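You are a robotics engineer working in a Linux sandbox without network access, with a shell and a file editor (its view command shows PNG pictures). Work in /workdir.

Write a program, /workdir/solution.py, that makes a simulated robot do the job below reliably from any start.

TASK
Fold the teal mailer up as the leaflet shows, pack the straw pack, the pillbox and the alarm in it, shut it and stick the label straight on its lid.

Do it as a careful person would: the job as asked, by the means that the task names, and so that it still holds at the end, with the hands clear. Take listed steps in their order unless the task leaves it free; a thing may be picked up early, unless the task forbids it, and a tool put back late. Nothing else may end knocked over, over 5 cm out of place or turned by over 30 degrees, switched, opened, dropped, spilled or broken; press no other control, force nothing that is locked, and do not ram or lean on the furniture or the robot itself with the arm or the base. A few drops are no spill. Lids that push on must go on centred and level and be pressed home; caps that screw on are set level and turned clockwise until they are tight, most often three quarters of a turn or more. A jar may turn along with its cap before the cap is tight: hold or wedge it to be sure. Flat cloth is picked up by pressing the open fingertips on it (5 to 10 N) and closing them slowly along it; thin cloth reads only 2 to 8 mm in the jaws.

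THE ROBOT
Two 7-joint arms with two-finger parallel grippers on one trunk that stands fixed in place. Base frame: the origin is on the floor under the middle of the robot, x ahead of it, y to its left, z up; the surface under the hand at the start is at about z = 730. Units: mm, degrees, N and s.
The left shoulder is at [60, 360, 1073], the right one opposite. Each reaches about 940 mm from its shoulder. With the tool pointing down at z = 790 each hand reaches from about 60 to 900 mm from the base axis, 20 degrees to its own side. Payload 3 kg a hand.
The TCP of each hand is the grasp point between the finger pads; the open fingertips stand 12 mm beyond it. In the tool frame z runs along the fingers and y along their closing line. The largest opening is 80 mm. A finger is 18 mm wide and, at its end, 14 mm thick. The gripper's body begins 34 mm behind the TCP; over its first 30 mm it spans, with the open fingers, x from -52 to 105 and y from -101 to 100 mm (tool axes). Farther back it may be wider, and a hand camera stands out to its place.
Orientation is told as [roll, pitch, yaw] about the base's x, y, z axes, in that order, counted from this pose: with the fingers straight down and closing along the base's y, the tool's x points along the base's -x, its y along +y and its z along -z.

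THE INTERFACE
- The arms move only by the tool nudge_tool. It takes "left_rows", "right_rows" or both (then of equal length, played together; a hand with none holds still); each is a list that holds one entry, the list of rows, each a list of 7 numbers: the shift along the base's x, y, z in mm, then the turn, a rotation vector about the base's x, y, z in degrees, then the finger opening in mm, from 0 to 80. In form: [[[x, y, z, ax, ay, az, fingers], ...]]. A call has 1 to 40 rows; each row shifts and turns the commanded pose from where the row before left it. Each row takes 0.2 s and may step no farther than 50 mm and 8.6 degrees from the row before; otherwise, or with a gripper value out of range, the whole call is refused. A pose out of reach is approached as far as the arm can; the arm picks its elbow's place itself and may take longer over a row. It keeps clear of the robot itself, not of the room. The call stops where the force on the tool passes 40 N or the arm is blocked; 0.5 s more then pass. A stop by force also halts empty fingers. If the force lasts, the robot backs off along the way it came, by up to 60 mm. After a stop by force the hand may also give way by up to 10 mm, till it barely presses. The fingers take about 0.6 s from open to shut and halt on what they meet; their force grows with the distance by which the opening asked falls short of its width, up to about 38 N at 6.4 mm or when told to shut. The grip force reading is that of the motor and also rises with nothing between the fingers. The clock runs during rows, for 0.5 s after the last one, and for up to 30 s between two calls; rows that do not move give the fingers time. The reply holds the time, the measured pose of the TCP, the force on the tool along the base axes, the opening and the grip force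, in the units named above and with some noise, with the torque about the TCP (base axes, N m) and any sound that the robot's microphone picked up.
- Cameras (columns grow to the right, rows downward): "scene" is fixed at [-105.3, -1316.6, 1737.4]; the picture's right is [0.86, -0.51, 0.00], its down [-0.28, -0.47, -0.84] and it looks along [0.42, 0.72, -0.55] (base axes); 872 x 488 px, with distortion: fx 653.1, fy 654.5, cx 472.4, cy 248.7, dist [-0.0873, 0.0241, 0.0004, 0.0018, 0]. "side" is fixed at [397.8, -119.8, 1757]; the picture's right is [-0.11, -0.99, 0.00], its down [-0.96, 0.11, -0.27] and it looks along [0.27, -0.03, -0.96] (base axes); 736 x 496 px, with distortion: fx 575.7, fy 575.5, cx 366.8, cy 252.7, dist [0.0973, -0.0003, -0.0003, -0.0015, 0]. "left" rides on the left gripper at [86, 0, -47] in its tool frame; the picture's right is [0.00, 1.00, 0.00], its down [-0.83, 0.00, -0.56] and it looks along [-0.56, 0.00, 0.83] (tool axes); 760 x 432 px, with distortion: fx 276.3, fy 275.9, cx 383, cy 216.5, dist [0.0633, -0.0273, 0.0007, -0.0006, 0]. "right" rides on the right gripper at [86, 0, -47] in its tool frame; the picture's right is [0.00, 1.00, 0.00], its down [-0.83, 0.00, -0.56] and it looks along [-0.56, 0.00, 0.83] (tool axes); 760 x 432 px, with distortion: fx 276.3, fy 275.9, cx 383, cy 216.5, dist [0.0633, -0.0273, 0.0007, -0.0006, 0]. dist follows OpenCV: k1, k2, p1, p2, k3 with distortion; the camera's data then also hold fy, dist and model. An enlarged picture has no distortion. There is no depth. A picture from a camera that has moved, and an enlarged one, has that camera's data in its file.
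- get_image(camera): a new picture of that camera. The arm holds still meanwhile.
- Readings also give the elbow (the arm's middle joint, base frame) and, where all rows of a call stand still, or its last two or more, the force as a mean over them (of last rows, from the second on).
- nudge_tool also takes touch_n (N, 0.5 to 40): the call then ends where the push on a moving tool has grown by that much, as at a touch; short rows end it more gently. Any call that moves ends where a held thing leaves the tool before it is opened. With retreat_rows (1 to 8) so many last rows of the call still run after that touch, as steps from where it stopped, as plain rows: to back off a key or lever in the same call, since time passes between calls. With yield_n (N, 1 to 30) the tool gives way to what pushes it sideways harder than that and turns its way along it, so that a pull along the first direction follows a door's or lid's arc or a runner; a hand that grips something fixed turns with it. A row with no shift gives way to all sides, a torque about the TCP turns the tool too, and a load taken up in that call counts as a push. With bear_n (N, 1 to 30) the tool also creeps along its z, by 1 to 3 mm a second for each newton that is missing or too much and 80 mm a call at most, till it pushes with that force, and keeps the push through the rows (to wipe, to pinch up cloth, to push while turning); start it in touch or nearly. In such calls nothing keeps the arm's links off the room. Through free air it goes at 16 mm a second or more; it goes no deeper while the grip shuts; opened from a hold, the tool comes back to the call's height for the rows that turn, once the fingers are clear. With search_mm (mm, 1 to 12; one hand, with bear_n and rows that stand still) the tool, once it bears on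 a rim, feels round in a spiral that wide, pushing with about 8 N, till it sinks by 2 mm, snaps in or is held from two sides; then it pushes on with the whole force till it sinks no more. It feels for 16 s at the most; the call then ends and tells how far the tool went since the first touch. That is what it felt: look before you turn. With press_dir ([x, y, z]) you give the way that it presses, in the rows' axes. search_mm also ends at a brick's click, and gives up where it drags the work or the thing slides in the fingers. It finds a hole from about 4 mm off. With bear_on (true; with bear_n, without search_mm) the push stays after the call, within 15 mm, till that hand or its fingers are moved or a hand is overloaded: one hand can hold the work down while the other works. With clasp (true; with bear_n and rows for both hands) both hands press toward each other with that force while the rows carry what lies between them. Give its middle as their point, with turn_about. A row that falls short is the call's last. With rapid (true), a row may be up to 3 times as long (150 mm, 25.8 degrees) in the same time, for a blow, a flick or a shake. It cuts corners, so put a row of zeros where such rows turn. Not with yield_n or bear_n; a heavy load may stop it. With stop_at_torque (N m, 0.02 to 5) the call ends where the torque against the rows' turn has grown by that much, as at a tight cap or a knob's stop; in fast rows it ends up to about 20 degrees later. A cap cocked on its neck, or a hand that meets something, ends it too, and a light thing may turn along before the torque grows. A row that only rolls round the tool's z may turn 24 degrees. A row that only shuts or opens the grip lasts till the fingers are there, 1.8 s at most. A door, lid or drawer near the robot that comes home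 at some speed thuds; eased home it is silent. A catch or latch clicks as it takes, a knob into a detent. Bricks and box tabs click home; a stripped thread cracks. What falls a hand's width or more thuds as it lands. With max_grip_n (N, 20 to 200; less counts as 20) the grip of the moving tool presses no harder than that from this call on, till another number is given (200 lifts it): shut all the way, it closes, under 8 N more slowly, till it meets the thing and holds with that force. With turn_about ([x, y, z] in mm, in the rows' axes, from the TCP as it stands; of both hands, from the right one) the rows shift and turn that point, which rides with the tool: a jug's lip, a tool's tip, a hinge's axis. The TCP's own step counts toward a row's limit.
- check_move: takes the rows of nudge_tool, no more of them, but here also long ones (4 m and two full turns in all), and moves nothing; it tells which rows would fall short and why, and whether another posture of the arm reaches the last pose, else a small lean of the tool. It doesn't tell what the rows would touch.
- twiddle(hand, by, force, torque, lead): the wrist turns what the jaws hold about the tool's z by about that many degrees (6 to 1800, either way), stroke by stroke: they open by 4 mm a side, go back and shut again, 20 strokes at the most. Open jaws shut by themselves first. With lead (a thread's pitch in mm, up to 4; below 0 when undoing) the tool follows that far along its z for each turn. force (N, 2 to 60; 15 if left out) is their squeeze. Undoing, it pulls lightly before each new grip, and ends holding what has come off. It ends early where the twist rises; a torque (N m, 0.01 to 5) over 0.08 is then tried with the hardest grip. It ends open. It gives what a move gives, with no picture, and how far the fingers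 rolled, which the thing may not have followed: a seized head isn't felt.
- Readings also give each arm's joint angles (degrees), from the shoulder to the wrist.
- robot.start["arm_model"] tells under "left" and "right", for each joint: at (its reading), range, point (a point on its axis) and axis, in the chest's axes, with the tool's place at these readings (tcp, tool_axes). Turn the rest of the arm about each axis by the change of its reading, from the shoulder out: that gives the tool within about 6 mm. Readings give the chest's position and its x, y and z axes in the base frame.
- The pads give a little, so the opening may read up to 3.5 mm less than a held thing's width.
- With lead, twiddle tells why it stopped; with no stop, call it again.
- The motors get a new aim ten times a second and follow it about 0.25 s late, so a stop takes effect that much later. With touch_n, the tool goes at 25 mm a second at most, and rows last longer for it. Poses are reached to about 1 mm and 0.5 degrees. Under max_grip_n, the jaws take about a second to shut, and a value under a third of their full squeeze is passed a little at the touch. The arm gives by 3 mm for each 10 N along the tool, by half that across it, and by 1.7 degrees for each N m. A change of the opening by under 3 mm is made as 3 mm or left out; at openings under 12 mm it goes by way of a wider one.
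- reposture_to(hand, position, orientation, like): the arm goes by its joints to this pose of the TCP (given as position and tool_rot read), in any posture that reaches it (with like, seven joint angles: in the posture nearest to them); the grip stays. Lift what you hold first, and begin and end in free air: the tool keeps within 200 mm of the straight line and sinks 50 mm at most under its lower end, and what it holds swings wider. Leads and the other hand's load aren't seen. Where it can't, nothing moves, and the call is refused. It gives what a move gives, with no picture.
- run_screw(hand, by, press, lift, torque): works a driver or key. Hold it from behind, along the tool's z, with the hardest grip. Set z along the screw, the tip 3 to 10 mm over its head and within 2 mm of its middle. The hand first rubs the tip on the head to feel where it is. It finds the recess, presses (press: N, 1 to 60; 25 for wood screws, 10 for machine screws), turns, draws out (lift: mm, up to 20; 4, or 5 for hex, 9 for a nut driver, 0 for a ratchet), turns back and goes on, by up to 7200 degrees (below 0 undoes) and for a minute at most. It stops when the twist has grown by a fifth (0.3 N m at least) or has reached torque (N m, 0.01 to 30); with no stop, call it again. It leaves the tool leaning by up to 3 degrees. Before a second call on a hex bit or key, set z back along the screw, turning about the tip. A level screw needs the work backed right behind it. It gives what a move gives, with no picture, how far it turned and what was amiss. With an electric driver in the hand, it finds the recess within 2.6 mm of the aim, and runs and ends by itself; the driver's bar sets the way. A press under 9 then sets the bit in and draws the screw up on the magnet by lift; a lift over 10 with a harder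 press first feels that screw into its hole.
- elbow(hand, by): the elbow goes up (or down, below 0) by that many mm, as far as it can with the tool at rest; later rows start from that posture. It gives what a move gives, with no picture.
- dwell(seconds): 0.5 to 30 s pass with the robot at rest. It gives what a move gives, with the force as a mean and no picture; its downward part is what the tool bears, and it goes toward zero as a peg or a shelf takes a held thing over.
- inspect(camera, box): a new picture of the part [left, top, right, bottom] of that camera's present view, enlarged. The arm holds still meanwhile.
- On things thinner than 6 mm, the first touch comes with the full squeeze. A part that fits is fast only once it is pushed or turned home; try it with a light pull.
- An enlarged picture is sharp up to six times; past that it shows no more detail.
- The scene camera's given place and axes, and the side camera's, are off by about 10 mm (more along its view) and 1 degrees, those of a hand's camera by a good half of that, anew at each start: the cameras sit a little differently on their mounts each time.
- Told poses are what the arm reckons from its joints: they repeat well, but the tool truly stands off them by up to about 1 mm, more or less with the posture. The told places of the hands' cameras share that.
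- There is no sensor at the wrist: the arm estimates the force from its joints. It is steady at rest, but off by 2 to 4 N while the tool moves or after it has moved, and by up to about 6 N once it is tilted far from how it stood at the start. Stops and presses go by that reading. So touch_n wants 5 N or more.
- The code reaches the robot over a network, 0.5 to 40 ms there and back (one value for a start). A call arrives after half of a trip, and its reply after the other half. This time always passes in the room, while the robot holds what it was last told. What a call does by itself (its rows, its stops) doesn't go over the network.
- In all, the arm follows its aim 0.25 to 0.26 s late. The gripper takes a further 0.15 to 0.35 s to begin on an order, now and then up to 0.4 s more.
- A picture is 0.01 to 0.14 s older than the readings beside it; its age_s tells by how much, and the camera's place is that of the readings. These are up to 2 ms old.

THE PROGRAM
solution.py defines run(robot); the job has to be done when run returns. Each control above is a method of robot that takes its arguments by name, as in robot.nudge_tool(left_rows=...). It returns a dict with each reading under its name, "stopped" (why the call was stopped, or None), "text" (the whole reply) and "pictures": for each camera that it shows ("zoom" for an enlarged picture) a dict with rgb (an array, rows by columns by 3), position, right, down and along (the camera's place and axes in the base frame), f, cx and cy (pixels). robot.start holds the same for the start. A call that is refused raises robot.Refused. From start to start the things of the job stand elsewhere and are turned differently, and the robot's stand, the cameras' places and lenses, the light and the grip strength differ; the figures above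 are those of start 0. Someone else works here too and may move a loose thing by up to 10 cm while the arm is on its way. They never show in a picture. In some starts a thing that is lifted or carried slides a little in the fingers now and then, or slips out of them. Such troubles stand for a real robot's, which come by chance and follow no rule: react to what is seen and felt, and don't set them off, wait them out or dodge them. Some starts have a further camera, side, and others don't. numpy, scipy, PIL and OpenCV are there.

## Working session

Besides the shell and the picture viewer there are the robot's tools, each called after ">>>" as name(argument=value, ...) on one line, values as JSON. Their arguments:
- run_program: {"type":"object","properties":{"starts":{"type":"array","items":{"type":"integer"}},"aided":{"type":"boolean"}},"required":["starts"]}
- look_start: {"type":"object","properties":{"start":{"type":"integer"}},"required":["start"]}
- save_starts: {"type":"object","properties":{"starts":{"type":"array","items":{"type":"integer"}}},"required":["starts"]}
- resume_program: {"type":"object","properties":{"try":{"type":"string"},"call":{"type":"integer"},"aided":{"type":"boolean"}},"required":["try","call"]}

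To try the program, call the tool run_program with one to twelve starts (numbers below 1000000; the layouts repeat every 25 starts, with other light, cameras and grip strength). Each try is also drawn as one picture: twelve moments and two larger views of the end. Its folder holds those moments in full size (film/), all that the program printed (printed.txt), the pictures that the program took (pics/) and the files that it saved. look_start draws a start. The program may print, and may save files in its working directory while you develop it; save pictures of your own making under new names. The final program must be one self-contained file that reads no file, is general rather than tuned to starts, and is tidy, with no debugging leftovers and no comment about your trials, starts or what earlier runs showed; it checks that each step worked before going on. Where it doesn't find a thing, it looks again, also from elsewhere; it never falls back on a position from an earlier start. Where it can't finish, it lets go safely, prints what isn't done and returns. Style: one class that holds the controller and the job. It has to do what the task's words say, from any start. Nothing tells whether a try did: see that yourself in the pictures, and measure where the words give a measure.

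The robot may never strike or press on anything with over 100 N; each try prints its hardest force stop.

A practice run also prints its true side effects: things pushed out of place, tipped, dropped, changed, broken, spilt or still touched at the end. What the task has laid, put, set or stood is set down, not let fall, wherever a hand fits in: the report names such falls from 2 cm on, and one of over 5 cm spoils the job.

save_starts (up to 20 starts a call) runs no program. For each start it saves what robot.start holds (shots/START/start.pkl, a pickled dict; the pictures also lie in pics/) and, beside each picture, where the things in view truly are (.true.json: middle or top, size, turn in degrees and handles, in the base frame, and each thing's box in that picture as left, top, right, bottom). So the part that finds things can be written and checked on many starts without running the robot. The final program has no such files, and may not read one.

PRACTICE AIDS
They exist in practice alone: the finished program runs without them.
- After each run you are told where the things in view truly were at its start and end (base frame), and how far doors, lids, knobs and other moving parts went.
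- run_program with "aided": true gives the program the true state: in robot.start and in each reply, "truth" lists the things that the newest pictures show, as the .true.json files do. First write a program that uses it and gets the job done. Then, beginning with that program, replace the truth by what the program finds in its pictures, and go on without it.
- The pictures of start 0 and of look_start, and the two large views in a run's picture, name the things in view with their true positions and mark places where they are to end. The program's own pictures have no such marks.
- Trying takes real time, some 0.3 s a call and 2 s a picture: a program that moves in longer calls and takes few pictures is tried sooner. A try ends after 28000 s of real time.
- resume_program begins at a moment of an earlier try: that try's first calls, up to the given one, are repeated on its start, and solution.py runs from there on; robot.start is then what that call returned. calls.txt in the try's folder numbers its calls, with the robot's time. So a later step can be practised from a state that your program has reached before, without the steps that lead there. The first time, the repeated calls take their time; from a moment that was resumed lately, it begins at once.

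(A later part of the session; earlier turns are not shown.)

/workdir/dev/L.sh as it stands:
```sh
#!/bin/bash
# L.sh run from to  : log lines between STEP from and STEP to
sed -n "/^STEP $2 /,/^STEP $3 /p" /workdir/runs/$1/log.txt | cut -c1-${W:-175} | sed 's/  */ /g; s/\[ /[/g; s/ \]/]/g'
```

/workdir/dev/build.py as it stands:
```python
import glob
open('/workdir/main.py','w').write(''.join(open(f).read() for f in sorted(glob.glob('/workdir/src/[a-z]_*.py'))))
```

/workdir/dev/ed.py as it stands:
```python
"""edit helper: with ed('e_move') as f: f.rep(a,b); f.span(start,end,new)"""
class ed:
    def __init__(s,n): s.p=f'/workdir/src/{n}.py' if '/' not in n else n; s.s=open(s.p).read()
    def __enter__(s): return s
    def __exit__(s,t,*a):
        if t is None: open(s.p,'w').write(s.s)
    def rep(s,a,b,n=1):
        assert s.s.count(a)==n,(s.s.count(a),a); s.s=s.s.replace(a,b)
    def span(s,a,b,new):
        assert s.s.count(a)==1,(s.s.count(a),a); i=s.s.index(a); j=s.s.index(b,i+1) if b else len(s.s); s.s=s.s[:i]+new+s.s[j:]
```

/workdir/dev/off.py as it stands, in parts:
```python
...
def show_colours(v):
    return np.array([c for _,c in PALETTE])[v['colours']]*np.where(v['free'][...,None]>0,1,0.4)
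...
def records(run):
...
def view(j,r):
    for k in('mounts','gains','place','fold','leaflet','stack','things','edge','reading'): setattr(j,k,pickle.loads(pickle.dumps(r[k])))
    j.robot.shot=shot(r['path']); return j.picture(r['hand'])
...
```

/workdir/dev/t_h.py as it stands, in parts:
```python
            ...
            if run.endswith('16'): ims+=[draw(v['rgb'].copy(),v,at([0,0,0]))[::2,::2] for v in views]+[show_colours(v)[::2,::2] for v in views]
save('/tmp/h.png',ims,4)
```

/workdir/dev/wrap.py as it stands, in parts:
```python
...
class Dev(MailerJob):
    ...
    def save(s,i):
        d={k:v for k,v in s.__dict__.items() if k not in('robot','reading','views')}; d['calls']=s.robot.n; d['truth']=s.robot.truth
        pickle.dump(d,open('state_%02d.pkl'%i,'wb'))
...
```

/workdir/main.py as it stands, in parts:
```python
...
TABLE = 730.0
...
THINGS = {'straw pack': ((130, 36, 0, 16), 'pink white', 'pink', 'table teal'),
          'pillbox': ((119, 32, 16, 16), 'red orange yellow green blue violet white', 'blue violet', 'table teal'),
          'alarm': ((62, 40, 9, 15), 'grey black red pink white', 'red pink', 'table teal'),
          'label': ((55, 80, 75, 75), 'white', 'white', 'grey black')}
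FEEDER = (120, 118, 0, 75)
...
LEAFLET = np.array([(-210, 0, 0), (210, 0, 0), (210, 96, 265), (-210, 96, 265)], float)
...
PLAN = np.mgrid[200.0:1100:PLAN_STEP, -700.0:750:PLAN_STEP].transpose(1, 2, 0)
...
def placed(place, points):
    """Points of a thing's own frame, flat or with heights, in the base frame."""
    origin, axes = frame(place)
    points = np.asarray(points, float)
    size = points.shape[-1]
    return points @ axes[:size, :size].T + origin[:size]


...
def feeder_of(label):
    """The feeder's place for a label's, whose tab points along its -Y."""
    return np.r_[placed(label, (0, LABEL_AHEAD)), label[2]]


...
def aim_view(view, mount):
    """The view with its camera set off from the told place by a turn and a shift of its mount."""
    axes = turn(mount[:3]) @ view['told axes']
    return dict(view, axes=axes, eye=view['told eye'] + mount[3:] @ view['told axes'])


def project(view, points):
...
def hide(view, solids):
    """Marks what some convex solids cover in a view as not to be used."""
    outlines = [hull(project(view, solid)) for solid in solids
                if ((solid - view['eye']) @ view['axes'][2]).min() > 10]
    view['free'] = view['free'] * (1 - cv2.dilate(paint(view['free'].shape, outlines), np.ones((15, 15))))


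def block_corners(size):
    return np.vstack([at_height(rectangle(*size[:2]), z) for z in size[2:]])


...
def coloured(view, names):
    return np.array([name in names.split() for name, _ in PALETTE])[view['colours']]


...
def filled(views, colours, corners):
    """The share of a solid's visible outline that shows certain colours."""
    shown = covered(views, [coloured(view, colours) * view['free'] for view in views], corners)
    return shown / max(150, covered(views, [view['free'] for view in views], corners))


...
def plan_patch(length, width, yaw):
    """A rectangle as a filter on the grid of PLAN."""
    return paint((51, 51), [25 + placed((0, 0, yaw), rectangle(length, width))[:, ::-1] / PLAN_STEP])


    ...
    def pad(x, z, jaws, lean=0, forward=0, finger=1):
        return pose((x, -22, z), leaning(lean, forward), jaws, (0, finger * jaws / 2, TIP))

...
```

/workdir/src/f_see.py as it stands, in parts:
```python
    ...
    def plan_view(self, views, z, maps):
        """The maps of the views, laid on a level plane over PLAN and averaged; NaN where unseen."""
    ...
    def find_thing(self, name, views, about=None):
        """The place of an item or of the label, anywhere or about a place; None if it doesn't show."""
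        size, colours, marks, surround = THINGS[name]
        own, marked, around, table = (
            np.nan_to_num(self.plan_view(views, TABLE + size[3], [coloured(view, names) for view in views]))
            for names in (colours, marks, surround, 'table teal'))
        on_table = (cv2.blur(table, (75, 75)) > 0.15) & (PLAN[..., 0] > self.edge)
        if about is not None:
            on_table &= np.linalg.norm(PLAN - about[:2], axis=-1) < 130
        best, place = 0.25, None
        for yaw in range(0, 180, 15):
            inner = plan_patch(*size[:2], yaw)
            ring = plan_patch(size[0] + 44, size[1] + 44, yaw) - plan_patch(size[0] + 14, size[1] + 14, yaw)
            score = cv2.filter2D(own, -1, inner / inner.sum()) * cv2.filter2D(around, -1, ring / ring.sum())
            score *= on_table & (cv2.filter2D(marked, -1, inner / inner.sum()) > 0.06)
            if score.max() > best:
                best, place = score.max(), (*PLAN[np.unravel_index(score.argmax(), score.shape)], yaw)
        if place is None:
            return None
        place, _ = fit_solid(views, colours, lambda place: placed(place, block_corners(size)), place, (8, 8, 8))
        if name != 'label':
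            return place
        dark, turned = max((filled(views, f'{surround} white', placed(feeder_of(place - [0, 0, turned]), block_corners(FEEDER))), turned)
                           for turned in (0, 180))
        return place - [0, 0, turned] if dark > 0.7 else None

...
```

>>> run_program(starts=[23,0,2,3,4,5,9,10], aided=true)

```text
start 23: the program ran to its end; ended at 1333 s after 630 calls; force stops 0; side effects: none; picture: runs/078_start23/film.png
truly, at the start (base frame, mm): teal mailer middle [439.0, -27.0, 731.0], turned -69.0 degrees; straw pack middle [528.0, 374.0, 738.0], turned -150.0 degrees; teal mailer inside top [442.0, -25.0, 733.0], turned -69.0 degrees; pillbox middle [619.0, 284.0, 738.0], turned 9.0 degrees; alarm middle [478.0, 250.0, 737.0], turned -132.0 degrees; label middle [483.0, -383.0, 805.0], turned -64.0 degrees; teal mailer right inner wall middle [508.0, -207.0, 731.0], turned to -0.0 degrees (shut 90.0, open 0.0); label feeder middle [522.0, -364.0, 767.0], turned -64.0 degrees; teal mailer right back ear middle [555.0, -102.0, 731.0], turned to 0.0 degrees (shut 90.0, open 0.0); teal mailer right wall top middle [496.0, -176.0, 731.0], turned to -0.0 degrees (shut 90.0, open 0.0); teal mailer right lid wing middle [630.0, -65.0, 731.0], turned to 0.0 degrees (shut 90.0, open 0.0); teal mailer right outer wall middle [484.0, -143.0, 731.0], turned to -0.0 degrees (shut 90.0, open 0.0); teal mailer left lid wing middle [554.0, 131.0, 731.0], turned to 0.0 degrees (shut 90.0, open 0.0); teal mailer right front ear middle [403.0, -161.0, 731.0], turned to -0.0 degrees (shut 90.0, open 0.0); teal mailer back wall middle [516.0, 3.0, 731.0], turned to -0.0 degrees (shut 90.0, open 0.0); teal mailer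 lid middle [592.0, 33.0, 731.0], turned to -0.0 degrees (shut 90.0, open 0.0)
truly, at the end (base frame, mm): teal mailer middle [481.0, -6.0, 731.0], turned -91.0 degrees; straw pack middle [487.0, -4.0, 741.0], turned -91.0 degrees; teal mailer inside top [485.0, -6.0, 733.0], turned -91.0 degrees; pillbox middle [485.0, -5.0, 757.0], turned 89.0 degrees; alarm middle [484.0, -3.0, 772.0], turned -90.0 degrees; label middle [483.0, -29.0, 794.0], turned -91.0 degrees; teal mailer right wall top middle [480.0, -96.0, 794.0], turned to 94.1 degrees (shut 90.0, open 0.0); teal mailer left wall top middle [482.0, 84.0, 794.0], turned to 91.2 degrees (shut 90.0, open 0.0); teal mailer right lid wing middle [481.0, -87.0, 769.0], turned to 91.8 degrees (shut 90.0, open 0.0); teal mailer right outer wall middle [480.0, -99.0, 763.0], turned to 89.6 degrees (shut 90.0, open 0.0); teal mailer left lid wing middle [484.0, 74.0, 769.0], turned to 95.4 degrees (shut 90.0, open 0.0); teal mailer left outer wall middle [482.0, 88.0, 763.0], turned to 89.6 degrees (shut 90.0, open 0.0); teal mailer right inner wall middle [480.0, -92.0, 763.0], turned to 85.2 degrees (shut 90.0, open 0.0); teal mailer left inner wall middle [482.0, 81.0, 764.0], turned to 88.2 degrees (shut 90.0, open 0.0); teal mailer right front ear middle [451.0, -96.0, 762.0], turned to 89.4 degrees (shut 90.0, open 0.0); teal mailer right back ear middle [508.0, -96.0, 761.0], turned to 89.5 degrees (shut 90.0, open 0.0)
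truly, parts that move: teal mailer right inner wall turns from 90 (shut) to 0 (open) degrees: -0 at the start, -0 to 116.1 on the way, 85.2 at the end; teal mailer right back ear turns from 90 (shut) to 0 (open) degrees: 0 at the start, -7.7 to 148.4 on the way, 89.5 at the end; teal mailer right wall top turns from 90 (shut) to 0 (open) degrees: -0 at the start, -0 to 94.3 on the way, 94.1 at the end; teal mailer right lid wing turns from 90 (shut) to 0 (open) degrees: 0 at the start, 0 to 157.2 on the way, 91.8 at the end; teal mailer right outer wall turns from 90 (shut) to 0 (open) degrees: -0 at the start, -0.2 to 90.4 on the way, 89.6 at the end; teal mailer left lid wing turns from 90 (shut) to 0 (open) degrees: 0 at the start, -1.8 to 161.3 on the way, 95.4 at the end; teal mailer right front ear turns from 90 (shut) to 0 (open) degrees: -0 at the start, -17.8 to 154.2 on the way, 89.4 at the end; teal mailer back wall turns from 90 (shut) to 0 (open) degrees: -0 at the start, -0 to 144.9 on the way, 91.1 at the end
Interrupted: the item slipped out of the fingers
The mailer is folded, packed, shut and labelled.

start 0: the program ran to its end; ended at 1253 s after 581 calls; force stops 0; side effects: none; picture: runs/078_start0/film.png
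truly, at the start (base frame, mm): teal mailer middle [615.0, -197.0, 731.0], turned -50.0 degrees; straw pack middle [654.0, 167.0, 738.0], turned -102.0 degrees; teal mailer inside top [618.0, -195.0, 733.0], turned -50.0 degrees; pillbox middle [544.0, 79.0, 738.0], turned -176.0 degrees; alarm middle [730.0, 230.0, 737.0], turned -99.0 degrees; label middle [617.0, -499.0, 805.0], turned -97.0 degrees; teal mailer left lid wing middle [674.0, -11.0, 731.0], turned to 0.0 degrees (shut 90.0, open 0.0); teal mailer left inner wall middle [491.0, -48.0, 731.0], turned to -0.0 degrees (shut 90.0, open 0.0); teal mailer left back ear middle [606.0, -59.0, 731.0], turned to 0.0 degrees (shut 90.0, open 0.0); teal mailer front wall middle [552.0, -250.0, 731.0], turned to 0.0 degrees (shut 90.0, open 0.0); teal mailer left front ear middle [480.0, -163.0, 731.0], turned to -0.0 degrees (shut 90.0, open 0.0); teal mailer left wall top middle [513.0, -74.0, 731.0], turned to -0.0 degrees (shut 90.0, open 0.0); teal mailer left outer wall middle [535.0, -101.0, 731.0], turned to -0.0 degrees (shut 90.0, open 0.0); teal mailer right front ear middle [624.0, -336.0, 731.0], turned to -0.0 degrees (shut 90.0, open 0.0); teal mailer lid middle [741.0, -92.0, 731.0], turned to -0.0 degrees (shut 90.0, open 0.0); teal mailer right outer wall middle [695.0, -293.0, 731.0], turned to -0.0 degrees (shut 90.0, open 0.0)
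truly, at the end (base frame, mm): teal mailer middle [491.0, 55.0, 731.0], turned -88.0 degrees; teal mailer inside top [495.0, 55.0, 733.0], turned -88.0 degrees; pillbox middle [495.0, 55.0, 757.0], turned 92.0 degrees; alarm middle [493.0, 58.0, 772.0], turned -89.0 degrees; label middle [493.0, 33.0, 794.0], turned -87.0 degrees; teal mailer left wall top middle [487.0, 145.0, 794.0], turned to 90.8 degrees (shut 90.0, open 0.0); teal mailer right wall top middle [495.0, -35.0, 794.0], turned to 93.6 degrees (shut 90.0, open 0.0); teal mailer left lid wing middle [489.0, 137.0, 769.0], turned to 89.9 degrees (shut 90.0, open 0.0); teal mailer right lid wing middle [496.0, -25.0, 769.0], turned to 94.5 degrees (shut 90.0, open 0.0); teal mailer left outer wall middle [487.0, 148.0, 763.0], turned to 89.6 degrees (shut 90.0, open 0.0); teal mailer right outer wall middle [495.0, -39.0, 763.0], turned to 89.6 degrees (shut 90.0, open 0.0); teal mailer left inner wall middle [487.0, 141.0, 764.0], turned to 88.5 degrees (shut 90.0, open 0.0); teal mailer right inner wall middle [495.0, -32.0, 763.0], turned to 85.7 degrees (shut 90.0, open 0.0); teal mailer right front ear middle [466.0, -37.0, 762.0], turned to 89.5 degrees (shut 90.0, open 0.0); teal mailer left back ear middle [516.0, 146.0, 761.0], turned to 89.5 degrees (shut 90.0, open 0.0); teal mailer left front ear middle [458.0, 143.0, 762.0], turned to 89.4 degrees (shut 90.0, open 0.0)
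truly, parts that move: teal mailer left lid wing turns from 90 (shut) to 0 (open) degrees: 0 at the start, -2 to 157.3 on the way, 89.9 at the end; teal mailer left inner wall turns from 90 (shut) to 0 (open) degrees: -0 at the start, -0 to 110.2 on the way, 88.5 at the end; teal mailer left back ear turns from 90 (shut) to 0 (open) degrees: 0 at the start, -21.8 to 148.8 on the way, 89.5 at the end; teal mailer front wall turns from 90 (shut) to 0 (open) degrees: 0 at the start, -0.2 to 143.1 on the way, 89.3 at the end; teal mailer left front ear turns from 90 (shut) to 0 (open) degrees: -0 at the start, -18.6 to 157 on the way, 89.4 at the end; teal mailer left wall top turns from 90 (shut) to 0 (open) degrees: -0 at the start, -0 to 97.6 on the way, 90.8 at the end; teal mailer left outer wall turns from 90 (shut) to 0 (open) degrees: -0 at the start, -0.1 to 90.4 on the way, 89.6 at the end; teal mailer right front ear turns from 90 (shut) to 0 (open) degrees: -0 at the start, -18.6 to 156.6 on the way, 89.5 at the end
The mailer is folded, packed, shut and labelled.

start 2: the program ran to its end; ended at 108 s after 61 calls; force stops 0; side effects: kit call was dropped, not set down; alarm was let fall 22 cm into its place; picture: runs/078_start2/film.png
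truly, at the start (base frame, mm): teal mailer middle [550.0, -129.0, 731.0], turned -91.0 degrees; straw pack middle [551.0, 356.0, 738.0], turned 20.0 degrees; teal mailer inside top [554.0, -129.0, 733.0], turned -91.0 degrees; pillbox middle [744.0, 181.0, 738.0], turned -162.0 degrees; alarm middle [861.0, 8.0, 737.0], turned 115.0 degrees; label middle [613.0, -456.0, 805.0], turned -78.0 degrees; teal mailer right front ear middle [468.0, -241.0, 731.0], turned to -0.0 degrees (shut 90.0, open 0.0); teal mailer right outer wall middle [549.0, -254.0, 731.0], turned to -0.0 degrees (shut 90.0, open 0.0); teal mailer right wall top middle [549.0, -289.0, 731.0], turned to -0.0 degrees (shut 90.0, open 0.0); teal mailer right inner wall middle [549.0, -323.0, 731.0], turned to -0.0 degrees (shut 90.0, open 0.0); teal mailer front wall middle [468.0, -129.0, 731.0], turned to 0.0 degrees (shut 90.0, open 0.0); teal mailer right back ear middle [631.0, -243.0, 731.0], turned to 0.0 degrees (shut 90.0, open 0.0); teal mailer left inner wall middle [552.0, 64.0, 731.0], turned to -0.0 degrees (shut 90.0, open 0.0); teal mailer left wall top middle [552.0, 31.0, 731.0], turned to -0.0 degrees (shut 90.0, open 0.0); teal mailer back wall middle [634.0, -130.0, 731.0], turned to -0.0 degrees (shut 90.0, open 0.0); teal mailer left outer wall middle [552.0, -4.0, 731.0], turned to -0.0 degrees (shut 90.0, open 0.0)
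truly, at the end (base frame, mm): teal mailer middle [550.0, -129.0, 731.0], turned -91.0 degrees; straw pack middle [689.0, 314.0, 738.0], turned 90.0 degrees; teal mailer inside top [554.0, -129.0, 733.0], turned -91.0 degrees; pillbox middle [744.0, 181.0, 738.0], turned -162.0 degrees; alarm middle [868.0, -14.0, 737.0], turned 127.0 degrees; label middle [613.0, -456.0, 805.0], turned -78.0 degrees; teal mailer left lid wing middle [716.0, -26.0, 731.0], turned to 0.0 degrees (shut 90.0, open 0.0); teal mailer left back ear middle [633.0, -18.0, 731.0], turned to 0.0 degrees (shut 90.0, open 0.0); teal mailer left inner wall middle [552.0, 64.0, 731.0], turned to -0.0 degrees (shut 90.0, open 0.0); teal mailer left wall top middle [552.0, 31.0, 731.0], turned to -0.0 degrees (shut 90.0, open 0.0); label feeder middle [655.0, -447.0, 767.0], turned -78.0 degrees; teal mailer left outer wall middle [552.0, -4.0, 731.0], turned to -0.0 degrees (shut 90.0, open 0.0); teal mailer lid middle [715.0, -131.0, 731.0], turned to -0.0 degrees (shut 90.0, open 0.0); teal mailer tuck flap middle [793.0, -131.0, 731.0], turned to -0.0 degrees (shut 90.0, open 0.0); teal mailer back wall middle [634.0, -130.0, 731.0], turned to -0.0 degrees (shut 90.0, open 0.0); teal mailer right inner wall middle [549.0, -323.0, 731.0], turned to -0.0 degrees (shut 90.0, open 0.0)
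truly, parts that move: teal mailer right front ear turns from 90 (shut) to 0 (open) degrees: -0 at the start, -0 to -0 on the way, -0 at the end; teal mailer right outer wall turns from 90 (shut) to 0 (open) degrees: -0 at the start, -0 to -0 on the way, -0 at the end; teal mailer right wall top turns from 90 (shut) to 0 (open) degrees: -0 at the start, -0 to -0 on the way, -0 at the end; teal mailer right inner wall turns from 90 (shut) to 0 (open) degrees: -0 at the start, -0 to -0 on the way, -0 at the end; teal mailer front wall turns from 90 (shut) to 0 (open) degrees: 0 at the start, 0 to 0 on the way, 0 at the end; teal mailer right back ear turns from 90 (shut) to 0 (open) degrees: 0 at the start, 0 to 0 on the way, 0 at the end; teal mailer left inner wall turns from 90 (shut) to 0 (open) degrees: -0 at the start, -0 to -0 on the way, -0 at the end; teal mailer left wall top turns from 90 (shut) to 0 (open) degrees: -0 at the start, -0 to -0 on the way, -0 at the end
Gave up (it found no way there; nothing moved). Not done: make room; raise the front wall; raise the back wall; fold in the right back ear; fold in the right front ear; fold in the left back ear; fold in the left front ear; roll the right side over; roll the left side over; fold the tuck flap; fold the right wing; fold the left wing; pack the straw pack; pack the pillbox; pack the alarm; raise the lid; shut the lid; stick the label on; smooth the label down.
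The hands could not be taken clear: the hands cannot be drawn back

start 3: the program ran to its end; ended at 1145 s after 538 calls; force stops 0; side effects: none; picture: runs/078_start3/film.png
truly, at the start (base frame, mm): teal mailer middle [505.0, 33.0, 731.0], turned -71.0 degrees; straw pack middle [687.0, 451.0, 738.0], turned -169.0 degrees; teal mailer inside top [508.0, 34.0, 733.0], turned -71.0 degrees; pillbox middle [558.0, 292.0, 738.0], turned -87.0 degrees; alarm middle [725.0, 298.0, 737.0], turned 0.0 degrees; label middle [669.0, -275.0, 805.0], turned -93.0 degrees; label feeder middle [712.0, -277.0, 767.0], turned -93.0 degrees; teal mailer right inner wall middle [569.0, -150.0, 731.0], turned to -0.0 degrees (shut 90.0, open 0.0); teal mailer right wall top middle [557.0, -118.0, 731.0], turned to -0.0 degrees (shut 90.0, open 0.0); teal mailer left inner wall middle [441.0, 216.0, 731.0], turned to -0.0 degrees (shut 90.0, open 0.0); teal mailer right back ear middle [619.0, -46.0, 731.0], turned to 0.0 degrees (shut 90.0, open 0.0); teal mailer left wall top middle [452.0, 184.0, 731.0], turned to -0.0 degrees (shut 90.0, open 0.0); teal mailer right outer wall middle [546.0, -85.0, 731.0], turned to -0.0 degrees (shut 90.0, open 0.0); teal mailer left back ear middle [545.0, 166.0, 731.0], turned to 0.0 degrees (shut 90.0, open 0.0); teal mailer right lid wing middle [694.0, -12.0, 731.0], turned to 0.0 degrees (shut 90.0, open 0.0); teal mailer left outer wall middle [463.0, 151.0, 731.0], turned to -0.0 degrees (shut 90.0, open 0.0)
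truly, at the end (base frame, mm): teal mailer middle [502.0, 38.0, 731.0], turned -89.0 degrees; straw pack middle [507.0, 42.0, 741.0], turned -90.0 degrees; teal mailer inside top [506.0, 38.0, 733.0], turned -89.0 degrees; pillbox middle [505.0, 39.0, 757.0], turned -90.0 degrees; alarm middle [503.0, 35.0, 772.0], turned -90.0 degrees; label middle [505.0, 18.0, 794.0], turned -90.0 degrees; teal mailer left wall top middle [501.0, 128.0, 794.0], turned to 90.9 degrees (shut 90.0, open 0.0); teal mailer right wall top middle [502.0, -52.0, 794.0], turned to 93.8 degrees (shut 90.0, open 0.0); teal mailer left lid wing middle [502.0, 118.0, 769.0], turned to 93.9 degrees (shut 90.0, open 0.0); teal mailer right lid wing middle [504.0, -43.0, 769.0], turned to 93.7 degrees (shut 90.0, open 0.0); teal mailer left outer wall middle [501.0, 131.0, 763.0], turned to 89.6 degrees (shut 90.0, open 0.0); teal mailer right outer wall middle [502.0, -56.0, 763.0], turned to 89.6 degrees (shut 90.0, open 0.0); teal mailer left inner wall middle [501.0, 124.0, 764.0], turned to 88.4 degrees (shut 90.0, open 0.0); teal mailer right inner wall middle [502.0, -49.0, 763.0], turned to 85.5 degrees (shut 90.0, open 0.0); teal mailer right front ear middle [473.0, -53.0, 762.0], turned to 89.5 degrees (shut 90.0, open 0.0); teal mailer left front ear middle [472.0, 128.0, 762.0], turned to 89.4 degrees (shut 90.0, open 0.0)
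truly, parts that move: teal mailer right inner wall turns from 90 (shut) to 0 (open) degrees: -0 at the start, -0 to 114.9 on the way, 85.5 at the end; teal mailer right wall top turns from 90 (shut) to 0 (open) degrees: -0 at the start, -0 to 94.1 on the way, 93.8 at the end; teal mailer left inner wall turns from 90 (shut) to 0 (open) degrees: -0 at the start, -0 to 107.1 on the way, 88.4 at the end; teal mailer right back ear turns from 90 (shut) to 0 (open) degrees: 0 at the start, -10.6 to 149.1 on the way, 89.5 at the end; teal mailer left wall top turns from 90 (shut) to 0 (open) degrees: -0 at the start, -0 to 97.7 on the way, 90.9 at the end; teal mailer right outer wall turns from 90 (shut) to 0 (open) degrees: -0 at the start, -0.1 to 90.4 on the way, 89.6 at the end; teal mailer left back ear turns from 90 (shut) to 0 (open) degrees: 0 at the start, -24.3 to 148.9 on the way, 89.5 at the end; teal mailer right lid wing turns from 90 (shut) to 0 (open) degrees: 0 at the start, 0 to 157.4 on the way, 93.7 at the end
The mailer is folded, packed, shut and labelled.

start 4: the program ran to its end; ended at 1164 s after 541 calls; force stops 0; side effects: none; picture: runs/078_start4/film.png
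truly, at the start (base frame, mm): teal mailer middle [434.0, -172.0, 731.0], turned -78.0 degrees; straw pack middle [606.0, 267.0, 738.0], turned 71.0 degrees; teal mailer inside top [438.0, -171.0, 733.0], turned -78.0 degrees; pillbox middle [662.0, 127.0, 738.0], turned 164.0 degrees; alarm middle [513.0, 139.0, 737.0], turned 169.0 degrees; label middle [605.0, -410.0, 805.0], turned -98.0 degrees; teal mailer right back ear middle [537.0, -265.0, 731.0], turned to 0.0 degrees (shut 90.0, open 0.0); teal mailer right outer wall middle [460.0, -294.0, 731.0], turned to -0.0 degrees (shut 90.0, open 0.0); teal mailer right wall top middle [467.0, -328.0, 731.0], turned to -0.0 degrees (shut 90.0, open 0.0); teal mailer back wall middle [515.0, -154.0, 731.0], turned to -0.0 degrees (shut 90.0, open 0.0); teal mailer right lid wing middle [616.0, -240.0, 731.0], turned to 0.0 degrees (shut 90.0, open 0.0); teal mailer right inner wall middle [474.0, -361.0, 731.0], turned to -0.0 degrees (shut 90.0, open 0.0); teal mailer right front ear middle [377.0, -299.0, 731.0], turned to -0.0 degrees (shut 90.0, open 0.0); teal mailer lid middle [595.0, -138.0, 731.0], turned to -0.0 degrees (shut 90.0, open 0.0); label feeder middle [648.0, -416.0, 767.0], turned -98.0 degrees; teal mailer front wall middle [353.0, -189.0, 731.0], turned to 0.0 degrees (shut 90.0, open 0.0)
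truly, at the end (base frame, mm): teal mailer middle [483.0, -1.0, 731.0], turned -89.0 degrees; straw pack middle [488.0, 0.0, 741.0], turned 91.0 degrees; teal mailer inside top [487.0, -1.0, 733.0], turned -89.0 degrees; pillbox middle [487.0, -3.0, 757.0], turned 91.0 degrees; alarm middle [484.0, -3.0, 772.0], turned 91.0 degrees; label middle [485.0, -21.0, 794.0], turned -88.0 degrees; teal mailer right wall top middle [484.0, -91.0, 794.0], turned to 93.9 degrees (shut 90.0, open 0.0); teal mailer left wall top middle [481.0, 89.0, 794.0], turned to 90.5 degrees (shut 90.0, open 0.0); teal mailer right lid wing middle [485.0, -82.0, 769.0], turned to 93.5 degrees (shut 90.0, open 0.0); teal mailer right outer wall middle [484.0, -95.0, 763.0], turned to 89.6 degrees (shut 90.0, open 0.0); teal mailer left lid wing middle [483.0, 79.0, 769.0], turned to 94.4 degrees (shut 90.0, open 0.0); teal mailer left outer wall middle [481.0, 93.0, 763.0], turned to 89.6 degrees (shut 90.0, open 0.0); teal mailer right inner wall middle [484.0, -87.0, 763.0], turned to 85.4 degrees (shut 90.0, open 0.0); teal mailer left inner wall middle [481.0, 85.0, 764.0], turned to 88.8 degrees (shut 90.0, open 0.0); teal mailer right back ear middle [512.0, -91.0, 761.0], turned to 89.5 degrees (shut 90.0, open 0.0); teal mailer left front ear middle [452.0, 89.0, 762.0], turned to 89.4 degrees (shut 90.0, open 0.0)
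truly, parts that move: teal mailer right back ear turns from 90 (shut) to 0 (open) degrees: 0 at the start, -7.9 to 150.1 on the way, 89.5 at the end; teal mailer right outer wall turns from 90 (shut) to 0 (open) degrees: -0 at the start, -0.1 to 90.5 on the way, 89.6 at the end; teal mailer right wall top turns from 90 (shut) to 0 (open) degrees: -0 at the start, -0 to 94.1 on the way, 93.9 at the end; teal mailer back wall turns from 90 (shut) to 0 (open) degrees: -0 at the start, -0 to 145 on the way, 91.1 at the end; teal mailer right lid wing turns from 90 (shut) to 0 (open) degrees: 0 at the start, -1.4 to 158.2 on the way, 93.5 at the end; teal mailer right inner wall turns from 90 (shut) to 0 (open) degrees: -0 at the start, -0 to 116.9 on the way, 85.4 at the end; teal mailer right front ear turns from 90 (shut) to 0 (open) degrees: -0 at the start, -18.3 to 156.6 on the way, 89.5 at the end; teal mailer lid turns from 90 (shut) to 0 (open) degrees: -0 at the start, -101 to 91.5 on the way, 91.5 at the end
The mailer is folded, packed, shut and labelled.

start 5: the program ran to its end; ended at 1439 s after 648 calls; force stops 0; side effects: none; picture: runs/078_start5/film.png
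truly, at the start (base frame, mm): teal mailer middle [583.0, 80.0, 731.0], turned -106.0 degrees; straw pack middle [879.0, 338.0, 738.0], turned -15.0 degrees; teal mailer inside top [587.0, 79.0, 733.0], turned -106.0 degrees; pillbox middle [749.0, 490.0, 738.0], turned -140.0 degrees; alarm middle [636.0, 408.0, 737.0], turned 0.0 degrees; label middle [660.0, -339.0, 805.0], turned -106.0 degrees; teal mailer right back ear middle [631.0, -50.0, 731.0], turned to 0.0 degrees (shut 90.0, open 0.0); teal mailer right lid wing middle [713.0, -65.0, 731.0], turned to 0.0 degrees (shut 90.0, open 0.0); teal mailer right outer wall middle [549.0, -41.0, 731.0], turned to -0.0 degrees (shut 90.0, open 0.0); teal mailer back wall middle [663.0, 58.0, 731.0], turned to -0.0 degrees (shut 90.0, open 0.0); teal mailer right wall top middle [540.0, -74.0, 731.0], turned to -0.0 degrees (shut 90.0, open 0.0); teal mailer right inner wall middle [531.0, -107.0, 731.0], turned to -0.0 degrees (shut 90.0, open 0.0); teal mailer lid middle [741.0, 36.0, 731.0], turned to -0.0 degrees (shut 90.0, open 0.0); teal mailer right front ear middle [474.0, -7.0, 731.0], turned to -0.0 degrees (shut 90.0, open 0.0); teal mailer tuck flap middle [816.0, 15.0, 731.0], turned to -0.0 degrees (shut 90.0, open 0.0); teal mailer front wall middle [503.0, 102.0, 731.0], turned to 0.0 degrees (shut 90.0, open 0.0)
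truly, at the end (base frame, mm): teal mailer middle [475.0, 1.0, 731.0], turned -87.0 degrees; straw pack middle [481.0, 1.0, 741.0], turned 93.0 degrees; teal mailer inside top [479.0, 1.0, 733.0], turned -87.0 degrees; pillbox middle [480.0, 0.0, 757.0], turned -86.0 degrees; alarm middle [478.0, -3.0, 772.0], turned -87.0 degrees; label middle [477.0, -19.0, 794.0], turned -88.0 degrees; teal mailer left wall top middle [471.0, 91.0, 794.0], turned to 90.4 degrees (shut 90.0, open 0.0); teal mailer right wall top middle [480.0, -89.0, 794.0], turned to 93.9 degrees (shut 90.0, open 0.0); teal mailer left lid wing middle [473.0, 80.0, 769.0], turned to 95.5 degrees (shut 90.0, open 0.0); teal mailer right lid wing middle [481.0, -80.0, 769.0], turned to 92.4 degrees (shut 90.0, open 0.0); teal mailer left outer wall middle [470.0, 94.0, 763.0], turned to 89.6 degrees (shut 90.0, open 0.0); teal mailer right outer wall middle [480.0, -93.0, 763.0], turned to 89.6 degrees (shut 90.0, open 0.0); teal mailer left inner wall middle [471.0, 87.0, 764.0], turned to 88.9 degrees (shut 90.0, open 0.0); teal mailer right inner wall middle [480.0, -86.0, 763.0], turned to 85.4 degrees (shut 90.0, open 0.0); teal mailer right front ear middle [451.0, -91.0, 762.0], turned to 89.4 degrees (shut 90.0, open 0.0); teal mailer left back ear middle [499.0, 92.0, 761.0], turned to 89.5 degrees (shut 90.0, open 0.0)
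truly, parts that move: teal mailer right back ear turns from 90 (shut) to 0 (open) degrees: 0 at the start, -42.5 to 148.3 on the way, 89.5 at the end; teal mailer right lid wing turns from 90 (shut) to 0 (open) degrees: 0 at the start, -7 to 158.1 on the way, 92.4 at the end; teal mailer right outer wall turns from 90 (shut) to 0 (open) degrees: -0 at the start, -0.3 to 90.5 on the way, 89.6 at the end; teal mailer back wall turns from 90 (shut) to 0 (open) degrees: -0 at the start, -0 to 146.7 on the way, 91.1 at the end; teal mailer right wall top turns from 90 (shut) to 0 (open) degrees: -0 at the start, -0 to 94.1 on the way, 93.9 at the end; teal mailer right inner wall turns from 90 (shut) to 0 (open) degrees: -0 at the start, -0 to 116.1 on the way, 85.4 at the end; teal mailer lid turns from 90 (shut) to 0 (open) degrees: -0 at the start, -101.4 to 91.5 on the way, 91.5 at the end; teal mailer right front ear turns from 90 (shut) to 0 (open) degrees: -0 at the start, -18.1 to 157.8 on the way, 89.4 at the end
The mailer is folded, packed, shut and labelled.

start 9: the program ran to its end; ended at 1226 s after 577 calls; force stops 0; side effects: none; picture: runs/078_start9/film.png
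truly, at the start (base frame, mm): teal mailer middle [492.0, -24.0, 731.0], turned -67.0 degrees; straw pack middle [633.0, 275.0, 738.0], turned 94.0 degrees; teal mailer inside top [496.0, -22.0, 733.0], turned -67.0 degrees; pillbox middle [470.0, 439.0, 738.0], turned -133.0 degrees; alarm middle [411.0, 276.0, 737.0], turned 27.0 degrees; label middle [570.0, -351.0, 805.0], turned -102.0 degrees; teal mailer right inner wall middle [568.0, -202.0, 731.0], turned to -0.0 degrees (shut 90.0, open 0.0); teal mailer right wall top middle [555.0, -171.0, 731.0], turned to -0.0 degrees (shut 90.0, open 0.0); teal mailer right outer wall middle [541.0, -139.0, 731.0], turned to -0.0 degrees (shut 90.0, open 0.0); teal mailer right back ear middle [611.0, -95.0, 731.0], turned to 0.0 degrees (shut 90.0, open 0.0); label feeder middle [612.0, -360.0, 767.0], turned -102.0 degrees; teal mailer right lid wing middle [684.0, -56.0, 731.0], turned to 0.0 degrees (shut 90.0, open 0.0); teal mailer right front ear middle [461.0, -159.0, 731.0], turned to -0.0 degrees (shut 90.0, open 0.0); teal mailer left inner wall middle [416.0, 155.0, 731.0], turned to -0.0 degrees (shut 90.0, open 0.0); teal mailer left wall top middle [430.0, 123.0, 731.0], turned to -0.0 degrees (shut 90.0, open 0.0); teal mailer left back ear middle [523.0, 112.0, 731.0], turned to 0.0 degrees (shut 90.0, open 0.0)
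truly, at the end (base frame, mm): teal mailer middle [478.0, -3.0, 731.0], turned -90.0 degrees; straw pack middle [483.0, -3.0, 741.0], turned 91.0 degrees; teal mailer inside top [482.0, -3.0, 733.0], turned -90.0 degrees; pillbox middle [481.0, -3.0, 757.0], turned -90.0 degrees; alarm middle [481.0, -2.0, 772.0], turned 90.0 degrees; label middle [479.0, -24.0, 794.0], turned -89.0 degrees; teal mailer left wall top middle [477.0, 87.0, 794.0], turned to 90.5 degrees (shut 90.0, open 0.0); teal mailer right wall top middle [478.0, -93.0, 794.0], turned to 93.5 degrees (shut 90.0, open 0.0); teal mailer right lid wing middle [479.0, -85.0, 769.0], turned to 90.8 degrees (shut 90.0, open 0.0); teal mailer left lid wing middle [479.0, 77.0, 769.0], turned to 94.5 degrees (shut 90.0, open 0.0); teal mailer left outer wall middle [477.0, 90.0, 763.0], turned to 89.6 degrees (shut 90.0, open 0.0); teal mailer right outer wall middle [478.0, -97.0, 763.0], turned to 89.6 degrees (shut 90.0, open 0.0); teal mailer left inner wall middle [477.0, 83.0, 764.0], turned to 88.8 degrees (shut 90.0, open 0.0); teal mailer right inner wall middle [478.0, -90.0, 763.0], turned to 85.8 degrees (shut 90.0, open 0.0); teal mailer right front ear middle [449.0, -93.0, 762.0], turned to 89.5 degrees (shut 90.0, open 0.0); teal mailer left front ear middle [448.0, 87.0, 762.0], turned to 89.4 degrees (shut 90.0, open 0.0)
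truly, parts that move: teal mailer right inner wall turns from 90 (shut) to 0 (open) degrees: -0 at the start, -0 to 114.4 on the way, 85.8 at the end; teal mailer right wall top turns from 90 (shut) to 0 (open) degrees: -0 at the start, -0 to 94.1 on the way, 93.5 at the end; teal mailer right outer wall turns from 90 (shut) to 0 (open) degrees: -0 at the start, -0.2 to 90.5 on the way, 89.6 at the end; teal mailer right back ear turns from 90 (shut) to 0 (open) degrees: 0 at the start, -11.5 to 150.5 on the way, 89.5 at the end; teal mailer right lid wing turns from 90 (shut) to 0 (open) degrees: 0 at the start, -1.4 to 158 on the way, 90.8 at the end; teal mailer right front ear turns from 90 (shut) to 0 (open) degrees: -0 at the start, -24 to 159.1 on the way, 89.5 at the end; teal mailer left inner wall turns from 90 (shut) to 0 (open) degrees: -0 at the start, -0 to 106.4 on the way, 88.8 at the end; teal mailer left wall top turns from 90 (shut) to 0 (open) degrees: -0 at the start, -0 to 98.2 on the way, 90.5 at the end
The mailer is folded, packed, shut and labelled.

start 10: the program ran to its end; ended at 67 s after 40 calls; force stops 0; side effects: none; picture: runs/078_start10/film.png
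truly, at the start (base frame, mm): teal mailer middle [584.0, 60.0, 731.0], turned 38.0 degrees; straw pack middle [685.0, 277.0, 738.0], turned 12.0 degrees; teal mailer inside top [581.0, 63.0, 733.0], turned 38.0 degrees; pillbox middle [901.0, 338.0, 738.0], turned 41.0 degrees; alarm middle [520.0, 407.0, 737.0], turned 91.0 degrees; label middle [815.0, -351.0, 805.0], turned -69.0 degrees; teal mailer right lid wing middle [564.0, 254.0, 731.0], turned to 0.0 degrees (shut 90.0, open 0.0); teal mailer left front ear middle [546.0, -74.0, 731.0], turned to -0.0 degrees (shut 90.0, open 0.0); teal mailer tuck flap middle [433.0, 249.0, 731.0], turned to -0.0 degrees (shut 90.0, open 0.0); teal mailer front wall middle [635.0, -5.0, 731.0], turned to 0.0 degrees (shut 90.0, open 0.0); teal mailer lid middle [481.0, 189.0, 731.0], turned to -0.0 degrees (shut 90.0, open 0.0); label feeder middle [855.0, -335.0, 767.0], turned -69.0 degrees; teal mailer right back ear middle [621.0, 194.0, 731.0], turned to 0.0 degrees (shut 90.0, open 0.0); teal mailer left outer wall middle [486.0, -18.0, 731.0], turned to -0.0 degrees (shut 90.0, open 0.0); teal mailer left wall top middle [458.0, -40.0, 731.0], turned to -0.0 degrees (shut 90.0, open 0.0); teal mailer right front ear middle [722.0, 66.0, 731.0], turned to -0.0 degrees (shut 90.0, open 0.0)
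truly, at the end (base frame, mm): teal mailer middle [584.0, 60.0, 731.0], turned 38.0 degrees; straw pack middle [685.0, 277.0, 738.0], turned 12.0 degrees; teal mailer inside top [581.0, 63.0, 733.0], turned 38.0 degrees; pillbox middle [901.0, 338.0, 738.0], turned 41.0 degrees; alarm middle [520.0, 407.0, 737.0], turned 91.0 degrees; label middle [815.0, -351.0, 805.0], turned -69.0 degrees; teal mailer right lid wing middle [564.0, 254.0, 731.0], turned to 0.0 degrees (shut 90.0, open 0.0); teal mailer left front ear middle [546.0, -74.0, 731.0], turned to -0.0 degrees (shut 90.0, open 0.0); teal mailer right back ear middle [621.0, 194.0, 731.0], turned to 0.0 degrees (shut 90.0, open 0.0); teal mailer lid middle [481.0, 189.0, 731.0], turned to -0.0 degrees (shut 90.0, open 0.0); teal mailer front wall middle [635.0, -5.0, 731.0], turned to 0.0 degrees (shut 90.0, open 0.0); teal mailer back wall middle [532.0, 125.0, 731.0], turned to -0.0 degrees (shut 90.0, open 0.0); teal mailer left outer wall middle [486.0, -18.0, 731.0], turned to -0.0 degrees (shut 90.0, open 0.0); teal mailer right outer wall middle [681.0, 137.0, 731.0], turned to -0.0 degrees (shut 90.0, open 0.0); teal mailer left wall top middle [458.0, -40.0, 731.0], turned to -0.0 degrees (shut 90.0, open 0.0); teal mailer right wall top middle [709.0, 159.0, 731.0], turned to -0.0 degrees (shut 90.0, open 0.0)
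truly, parts that move: teal mailer right lid wing turns from 90 (shut) to 0 (open) degrees: 0 at the start, 0 to 0 on the way, 0 at the end; teal mailer left front ear turns from 90 (shut) to 0 (open) degrees: -0 at the start, -0 to -0 on the way, -0 at the end; teal mailer tuck flap turns from 90 (shut) to 0 (open) degrees: -0 at the start, -0 to -0 on the way, -0 at the end; teal mailer front wall turns from 90 (shut) to 0 (open) degrees: 0 at the start, 0 to 0 on the way, 0 at the end; teal mailer lid turns from 90 (shut) to 0 (open) degrees: -0 at the start, -0 to -0 on the way, -0 at the end; teal mailer right back ear turns from 90 (shut) to 0 (open) degrees: 0 at the start, 0 to 0 on the way, 0 at the end; teal mailer left outer wall turns from 90 (shut) to 0 (open) degrees: -0 at the start, -0 to -0 on the way, -0 at the end; teal mailer left wall top turns from 90 (shut) to 0 (open) degrees: -0 at the start, -0 to -0 on the way, -0 at the end
Gave up (not everything was found). Not done: find the things; make room; raise the front wall; raise the back wall; fold in the right back ear; fold in the right front ear; fold in the left back ear; fold in the left front ear; roll the right side over; roll the left side over; fold the tuck flap; fold the right wing; fold the left wing; pack the straw pack; pack the pillbox; pack the alarm; raise the lid; shut the lid; stick the label on; smooth the label down.
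```

```bash
cd /workdir; cp main.py dev/main_078.py
W=170 dev/L.sh 078_start2 1 2 | tail -22; tail -12 runs/078_start2/calls.txt | cut -c1-220; W=200 dev/L.sh 078_start10 0 1; W=150 dev/L.sh 078_start5 1 7 | grep "STEP\|look\|INTERR\|STOP\|push\|park\|plan"
```

```text
 feel c45 l[-154 303 8] e[0 1 0] F[0 -3 0] g58/0 [0.8 0.5 -0.2] 
 feel c47 l[-154 302 20] e[0 1 0] F[0 -2 -2] g39/39 [0.8 0.5 -0.2] 
 park alarm [860. 7. 114.] -> [598. 438. 0.]
FAILED make room Refused('it found no way there; nothing moved')
 SHORT call 50 left row 10 (row 10: joint 7 at its end (1 is at the shoulder); short by 6.0 mm and 4.0 degrees)
 SOUND call 50 heard: thud
 SHORT call 51 left row 3 (row 3: joint 7 at its end (1 is at the shoulder); short by 5.0 mm and 0.0 degrees)
 feel c51 [0.8 0.5 -0.2] ROOM -1
 feel c52 [0.2 -0.2 -0.7] ROOM -1
 SHORT call 53 left row 1 (row 1: joint 7 at its end (1 is at the shoulder); short by 12.0 mm and 7.0 degrees)
 SHORT call 54 left row 3 (row 3: joint 7 at its end (1 is at the shoulder); short by 6.0 mm and 1.0 degrees)
 feel c54 [0.2 -0.2 -0.7] ROOM -0
 feel c55 [0.2 -0.2 -0.7] ROOM -0
 SHORT call 56 left row 1 (row 1: joint 7 at its end (1 is at the shoulder); short by 12.0 mm and 7.0 degrees)
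 SHORT call 57 left row 3 (row 3: joint 7 at its end (1 is at the shoulder); short by 6.0 mm and 1.0 degrees)
 feel c57 [0.2 -0.2 -0.7] ROOM 2
 feel c58 [0.6 0.2 -0.2] ROOM 1
 SHORT call 59 left row 1 (row 1: joint 7 at its end (1 is at the shoulder); short by 12.0 mm and 7.0 degrees)
 SHORT call 60 left row 3 (row 3: joint 7 at its end (1 is at the shoulder); short by 5.0 mm and 1.0 degrees)
 feel c60 [0.7 0.3 -0.2] ROOM 0
 feel c61 [0.6 0.2 -0.2] ROOM 0
END call 61 t 107.8 real 177
49 94.1 s nudge_tool
50 95.2 s nudge_tool
51 97.0 s nudge_tool
52 97.7 s nudge_tool
53 98.9 s nudge_tool
54 100.6 s nudge_tool
55 101.3 s nudge_tool
56 102.5 s nudge_tool
57 104.2 s nudge_tool
58 105.0 s nudge_tool
59 106.1 s nudge_tool
60 107.8 s nudge_tool
STEP 0 find the things call 0 t 0.0
 find straw pack 8 [686. 277. 12.] err [1. 0. 0.]
 find pillbox 8 [901.5 338. 42.8] err [0.5 0. 1.8]
 find alarm 8 [688.8 276.5 12.5] err [168.8 -130.5 -78.5]
 find label 8 None err None
 find straw pack 8 [686. 277. 12.] err [1. 0. 0.]
 find pillbox 8 [901. 338. 39.8] err [0. 0. -1.2]
 find alarm 8 [673. 273.8 11.8] err [153. -133.2 -79.2]
 find label 8 None err None
 find straw pack 8 [686. 277.8 13.] err [1. 0.8 1.]
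 find pillbox 8 [901.5 336. 39.] err [0.5 -2. -2.]
 find alarm 8 [676.2 274.2 12.8] err [156.2 -132.8 -78.2]
 find label 8 None err None
FAILED find the things RuntimeError('not everything was found')
END call 40 t 67.2 real 135
STEP 1 make room call 13 t 16.9
 plan edge 380.0 636.0 leaflet [858. 8. -91.] blank [581.2 80.6 -105.4] wall [450. 0. -90.] tray [540 60 -90] lid [480 0 -90]
 look c16 t39 [580.9 80.4 -105.4] err [-0.1 2.1 -0.2] share 0.99 cpu 1
 park straw pack [879. 336.5 165.5] -> [520. 536. 270.]
 look c33 t74 [581.4 80.5 -105.4] err [0.1 1.7 -0.2] share 1.00 cpu 1
STEP 2 raise the front wall call 33 t 73.8
 push [581.4 80.5 -105.4] -> [450. 0. -90.]
 pushed c46 l[-153 74 3] e[0 0 0] F[-1 -2 -1] g0/23 r[153 -74 3] e[0 -1 0] F[0 1 1] g0/15 [-0. 6.8 1.2] 
 look c51 t107 [455.1 0.4 -88.5] err [0.5 1.8 -0.2] share 0.95 cpu 1
 look c69 t159 [458.8 1.7 -89.4] err [0.7 1.7 -0.3] share 0.94 *fw 4/4 cpu 1
 look c92 t225 [463.2 2.8 -90.5] err [0.3 1.3 -0.4] share 0.83 *fw 85/85 rfe 0/-6 lfe 0/-6 cpu 1
STEP 3 raise the back wall call 92 t 225.0
 look c122 t315 [461.8 3.8 -89.9] err [0.8 1.2 -0.1] share 0.80 fw 83/83 *bw 82/82 *l -7/-6 rfe 0/-6 rbe 0/-11 lfe 0/-6 lbe 0/-11 cpu 1
STEP 4 fold in the right back ear call 122 t 315.3
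 look c133 t335 [539.1 61.2 -89.4] err [1.2 1.9 -0.6] share 0.75 fw 85/85 bw 80/80 l -5/-6 rfe 0/-6 rbe 0/-11 lfe 0/-6 lbe 0/-11 cpu 1
 look c152 t384 [524. 67.3 -95.6] err [1.1 2.2 -0.4] share 0.81 fw 85/85 bw 73/73 l -6/-6 rfe 0/-6 *rbe -21/-21 lfe 0/-6 lbe 0/-11 cpu 1
 look c175 t424 [523.7 66.5 -95.2] err [0.4 1.3 0.2] share 0.79 fw 85/85 *bw 85/85 *l -6/-6 rfe 0/-6 rbe 0/-21 lfe 0/-6 lbe 0/-11 cpu 1
 look c195 t474 [525.8 73.5 -95.2] err [1.3 2.3 0.2] share 0.72 fw 85/84 bw 81/82 l -5/-6 rfe 0/-6 *rbe 89/12 lfe 0/-6 lbe 0/-11 cpu 1
 look c217 t532 [526. 73.1 -95.3] err [0.9 2.1 0.3] share 0.60 fw 84/84 bw 69/69 l -3/-5 rfe 0/-6 *rbe 91/88 lfe 0/-6 lbe 0/-11 cpu 1
STEP 5 fold in the right front ear call 217 t 531.8
 look c242 t579 [526.2 72.2 -95.2] err [0. 1.8 0.2] share 0.81 fw 85/84 *bw 85/86 *l -6/-7 rfe 0/-6 lfe 0/-6 lbe 0/-11 cpu 1
 look c266 t638 [524.5 73.5 -94.9] err [1.4 1.6 -0.1] share 0.85 fw 84/84 bw 79/80 l -3/-4 *rfe 91/94 lfe 0/-6 lbe 0/-11 cpu 1
STEP 6 fold in the left back ear call 266 t 637.8
 look c285 t686 [524. 74.1 -94.6] err [1. 1. -0.4] share 0.92 fw 84/84 bw 69/69 l -3/-4 lfe 0/-6 *lbe 88/88 cpu 1
STEP 7 fold in the left front ear call 285 t 685.7
```

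```bash
cd /workdir/dev; export OMP_NUM_THREADS=1 OPENBLAS_NUM_THREADS=1
python - <<'E'
from ed import ed
with ed('a_head') as f:
    f.rep("'grey black red pink white'","'grey black red white'")
E
python build.py
cat > t_l.py <<'E'
import sys; from off import *
run='078_start10'; R=records(run); j=job(run,0); ims=[]
print([(r['leaflet'],r['edge']) for r in R[4:5]],R[7]['truth'].keys()-{k for k in R[7]['truth'] if k.startswith('teal')})
S=[view(j,r) for r in R[:8]]; j.mounts=R[8]['mounts']; j.edge=R[8]['edge']; j.leaflet=R[4]['leaflet']
for v in S: hide(v,[placed(j.leaflet,LEAFLET)])
S=[aim_view(v,j.mounts[v['hand']]) for v in S]
name='label'; size, colours, marks, surround = THINGS[name]
own, marked, around, table = (np.nan_to_num(j.plan_view(S, TABLE + size[3], [coloured(v, names) for v in S])) for names in (colours, marks, surround, 'table teal'))
t=R[7]['truth'][name]; i,k=((np.array(t['centre'][:2])-PLAN[0,0])/4).round().astype(int)
yaw=105; inner = plan_patch(*size[:2], yaw); ring = plan_patch(size[0] + 44, size[1] + 44, yaw) - plan_patch(size[0] + 14, size[1] + 14, yaw)
print([round(float(x[i,k]),2) for x in (cv2.blur(table,(75,75)),cv2.filter2D(own,-1,inner/inner.sum()),cv2.filter2D(around,-1,ring/ring.sum()),cv2.filter2D(marked,-1,inner/inner.sum()))])
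P=np.array([*t['centre'][:2],t['yaw']]); print(filled(S,'grey black white',placed(feeder_of(P),block_corners(FEEDER))))
for v in S[1::2]:
    c=project(v,np.array([t['centre']],float))[0].astype(int); cut=lambda im:np.pad(im,((400,400),(400,400),(0,0)))[c[1]+340:c[1]+460,c[0]+330:c[0]+470]
    ims+=[cv2.resize(cut(x).astype(np.float32),None,fx=1.6,fy=1.6) if cut(x).shape==(120,140,3) else np.zeros((192,224,3)) for x in (v['rgb'],show_colours(v))]
save('/tmp/h.png',ims,4)
E
python t_l.py
```

```text
[(array([930.,  -8., -86.]), np.float64(420.0))] {'alarm', 'label feeder', 'straw pack', 'label', 'pillbox'}
[0.8, 0.85, 0.63, 0.85]
0.5136743272012665
```

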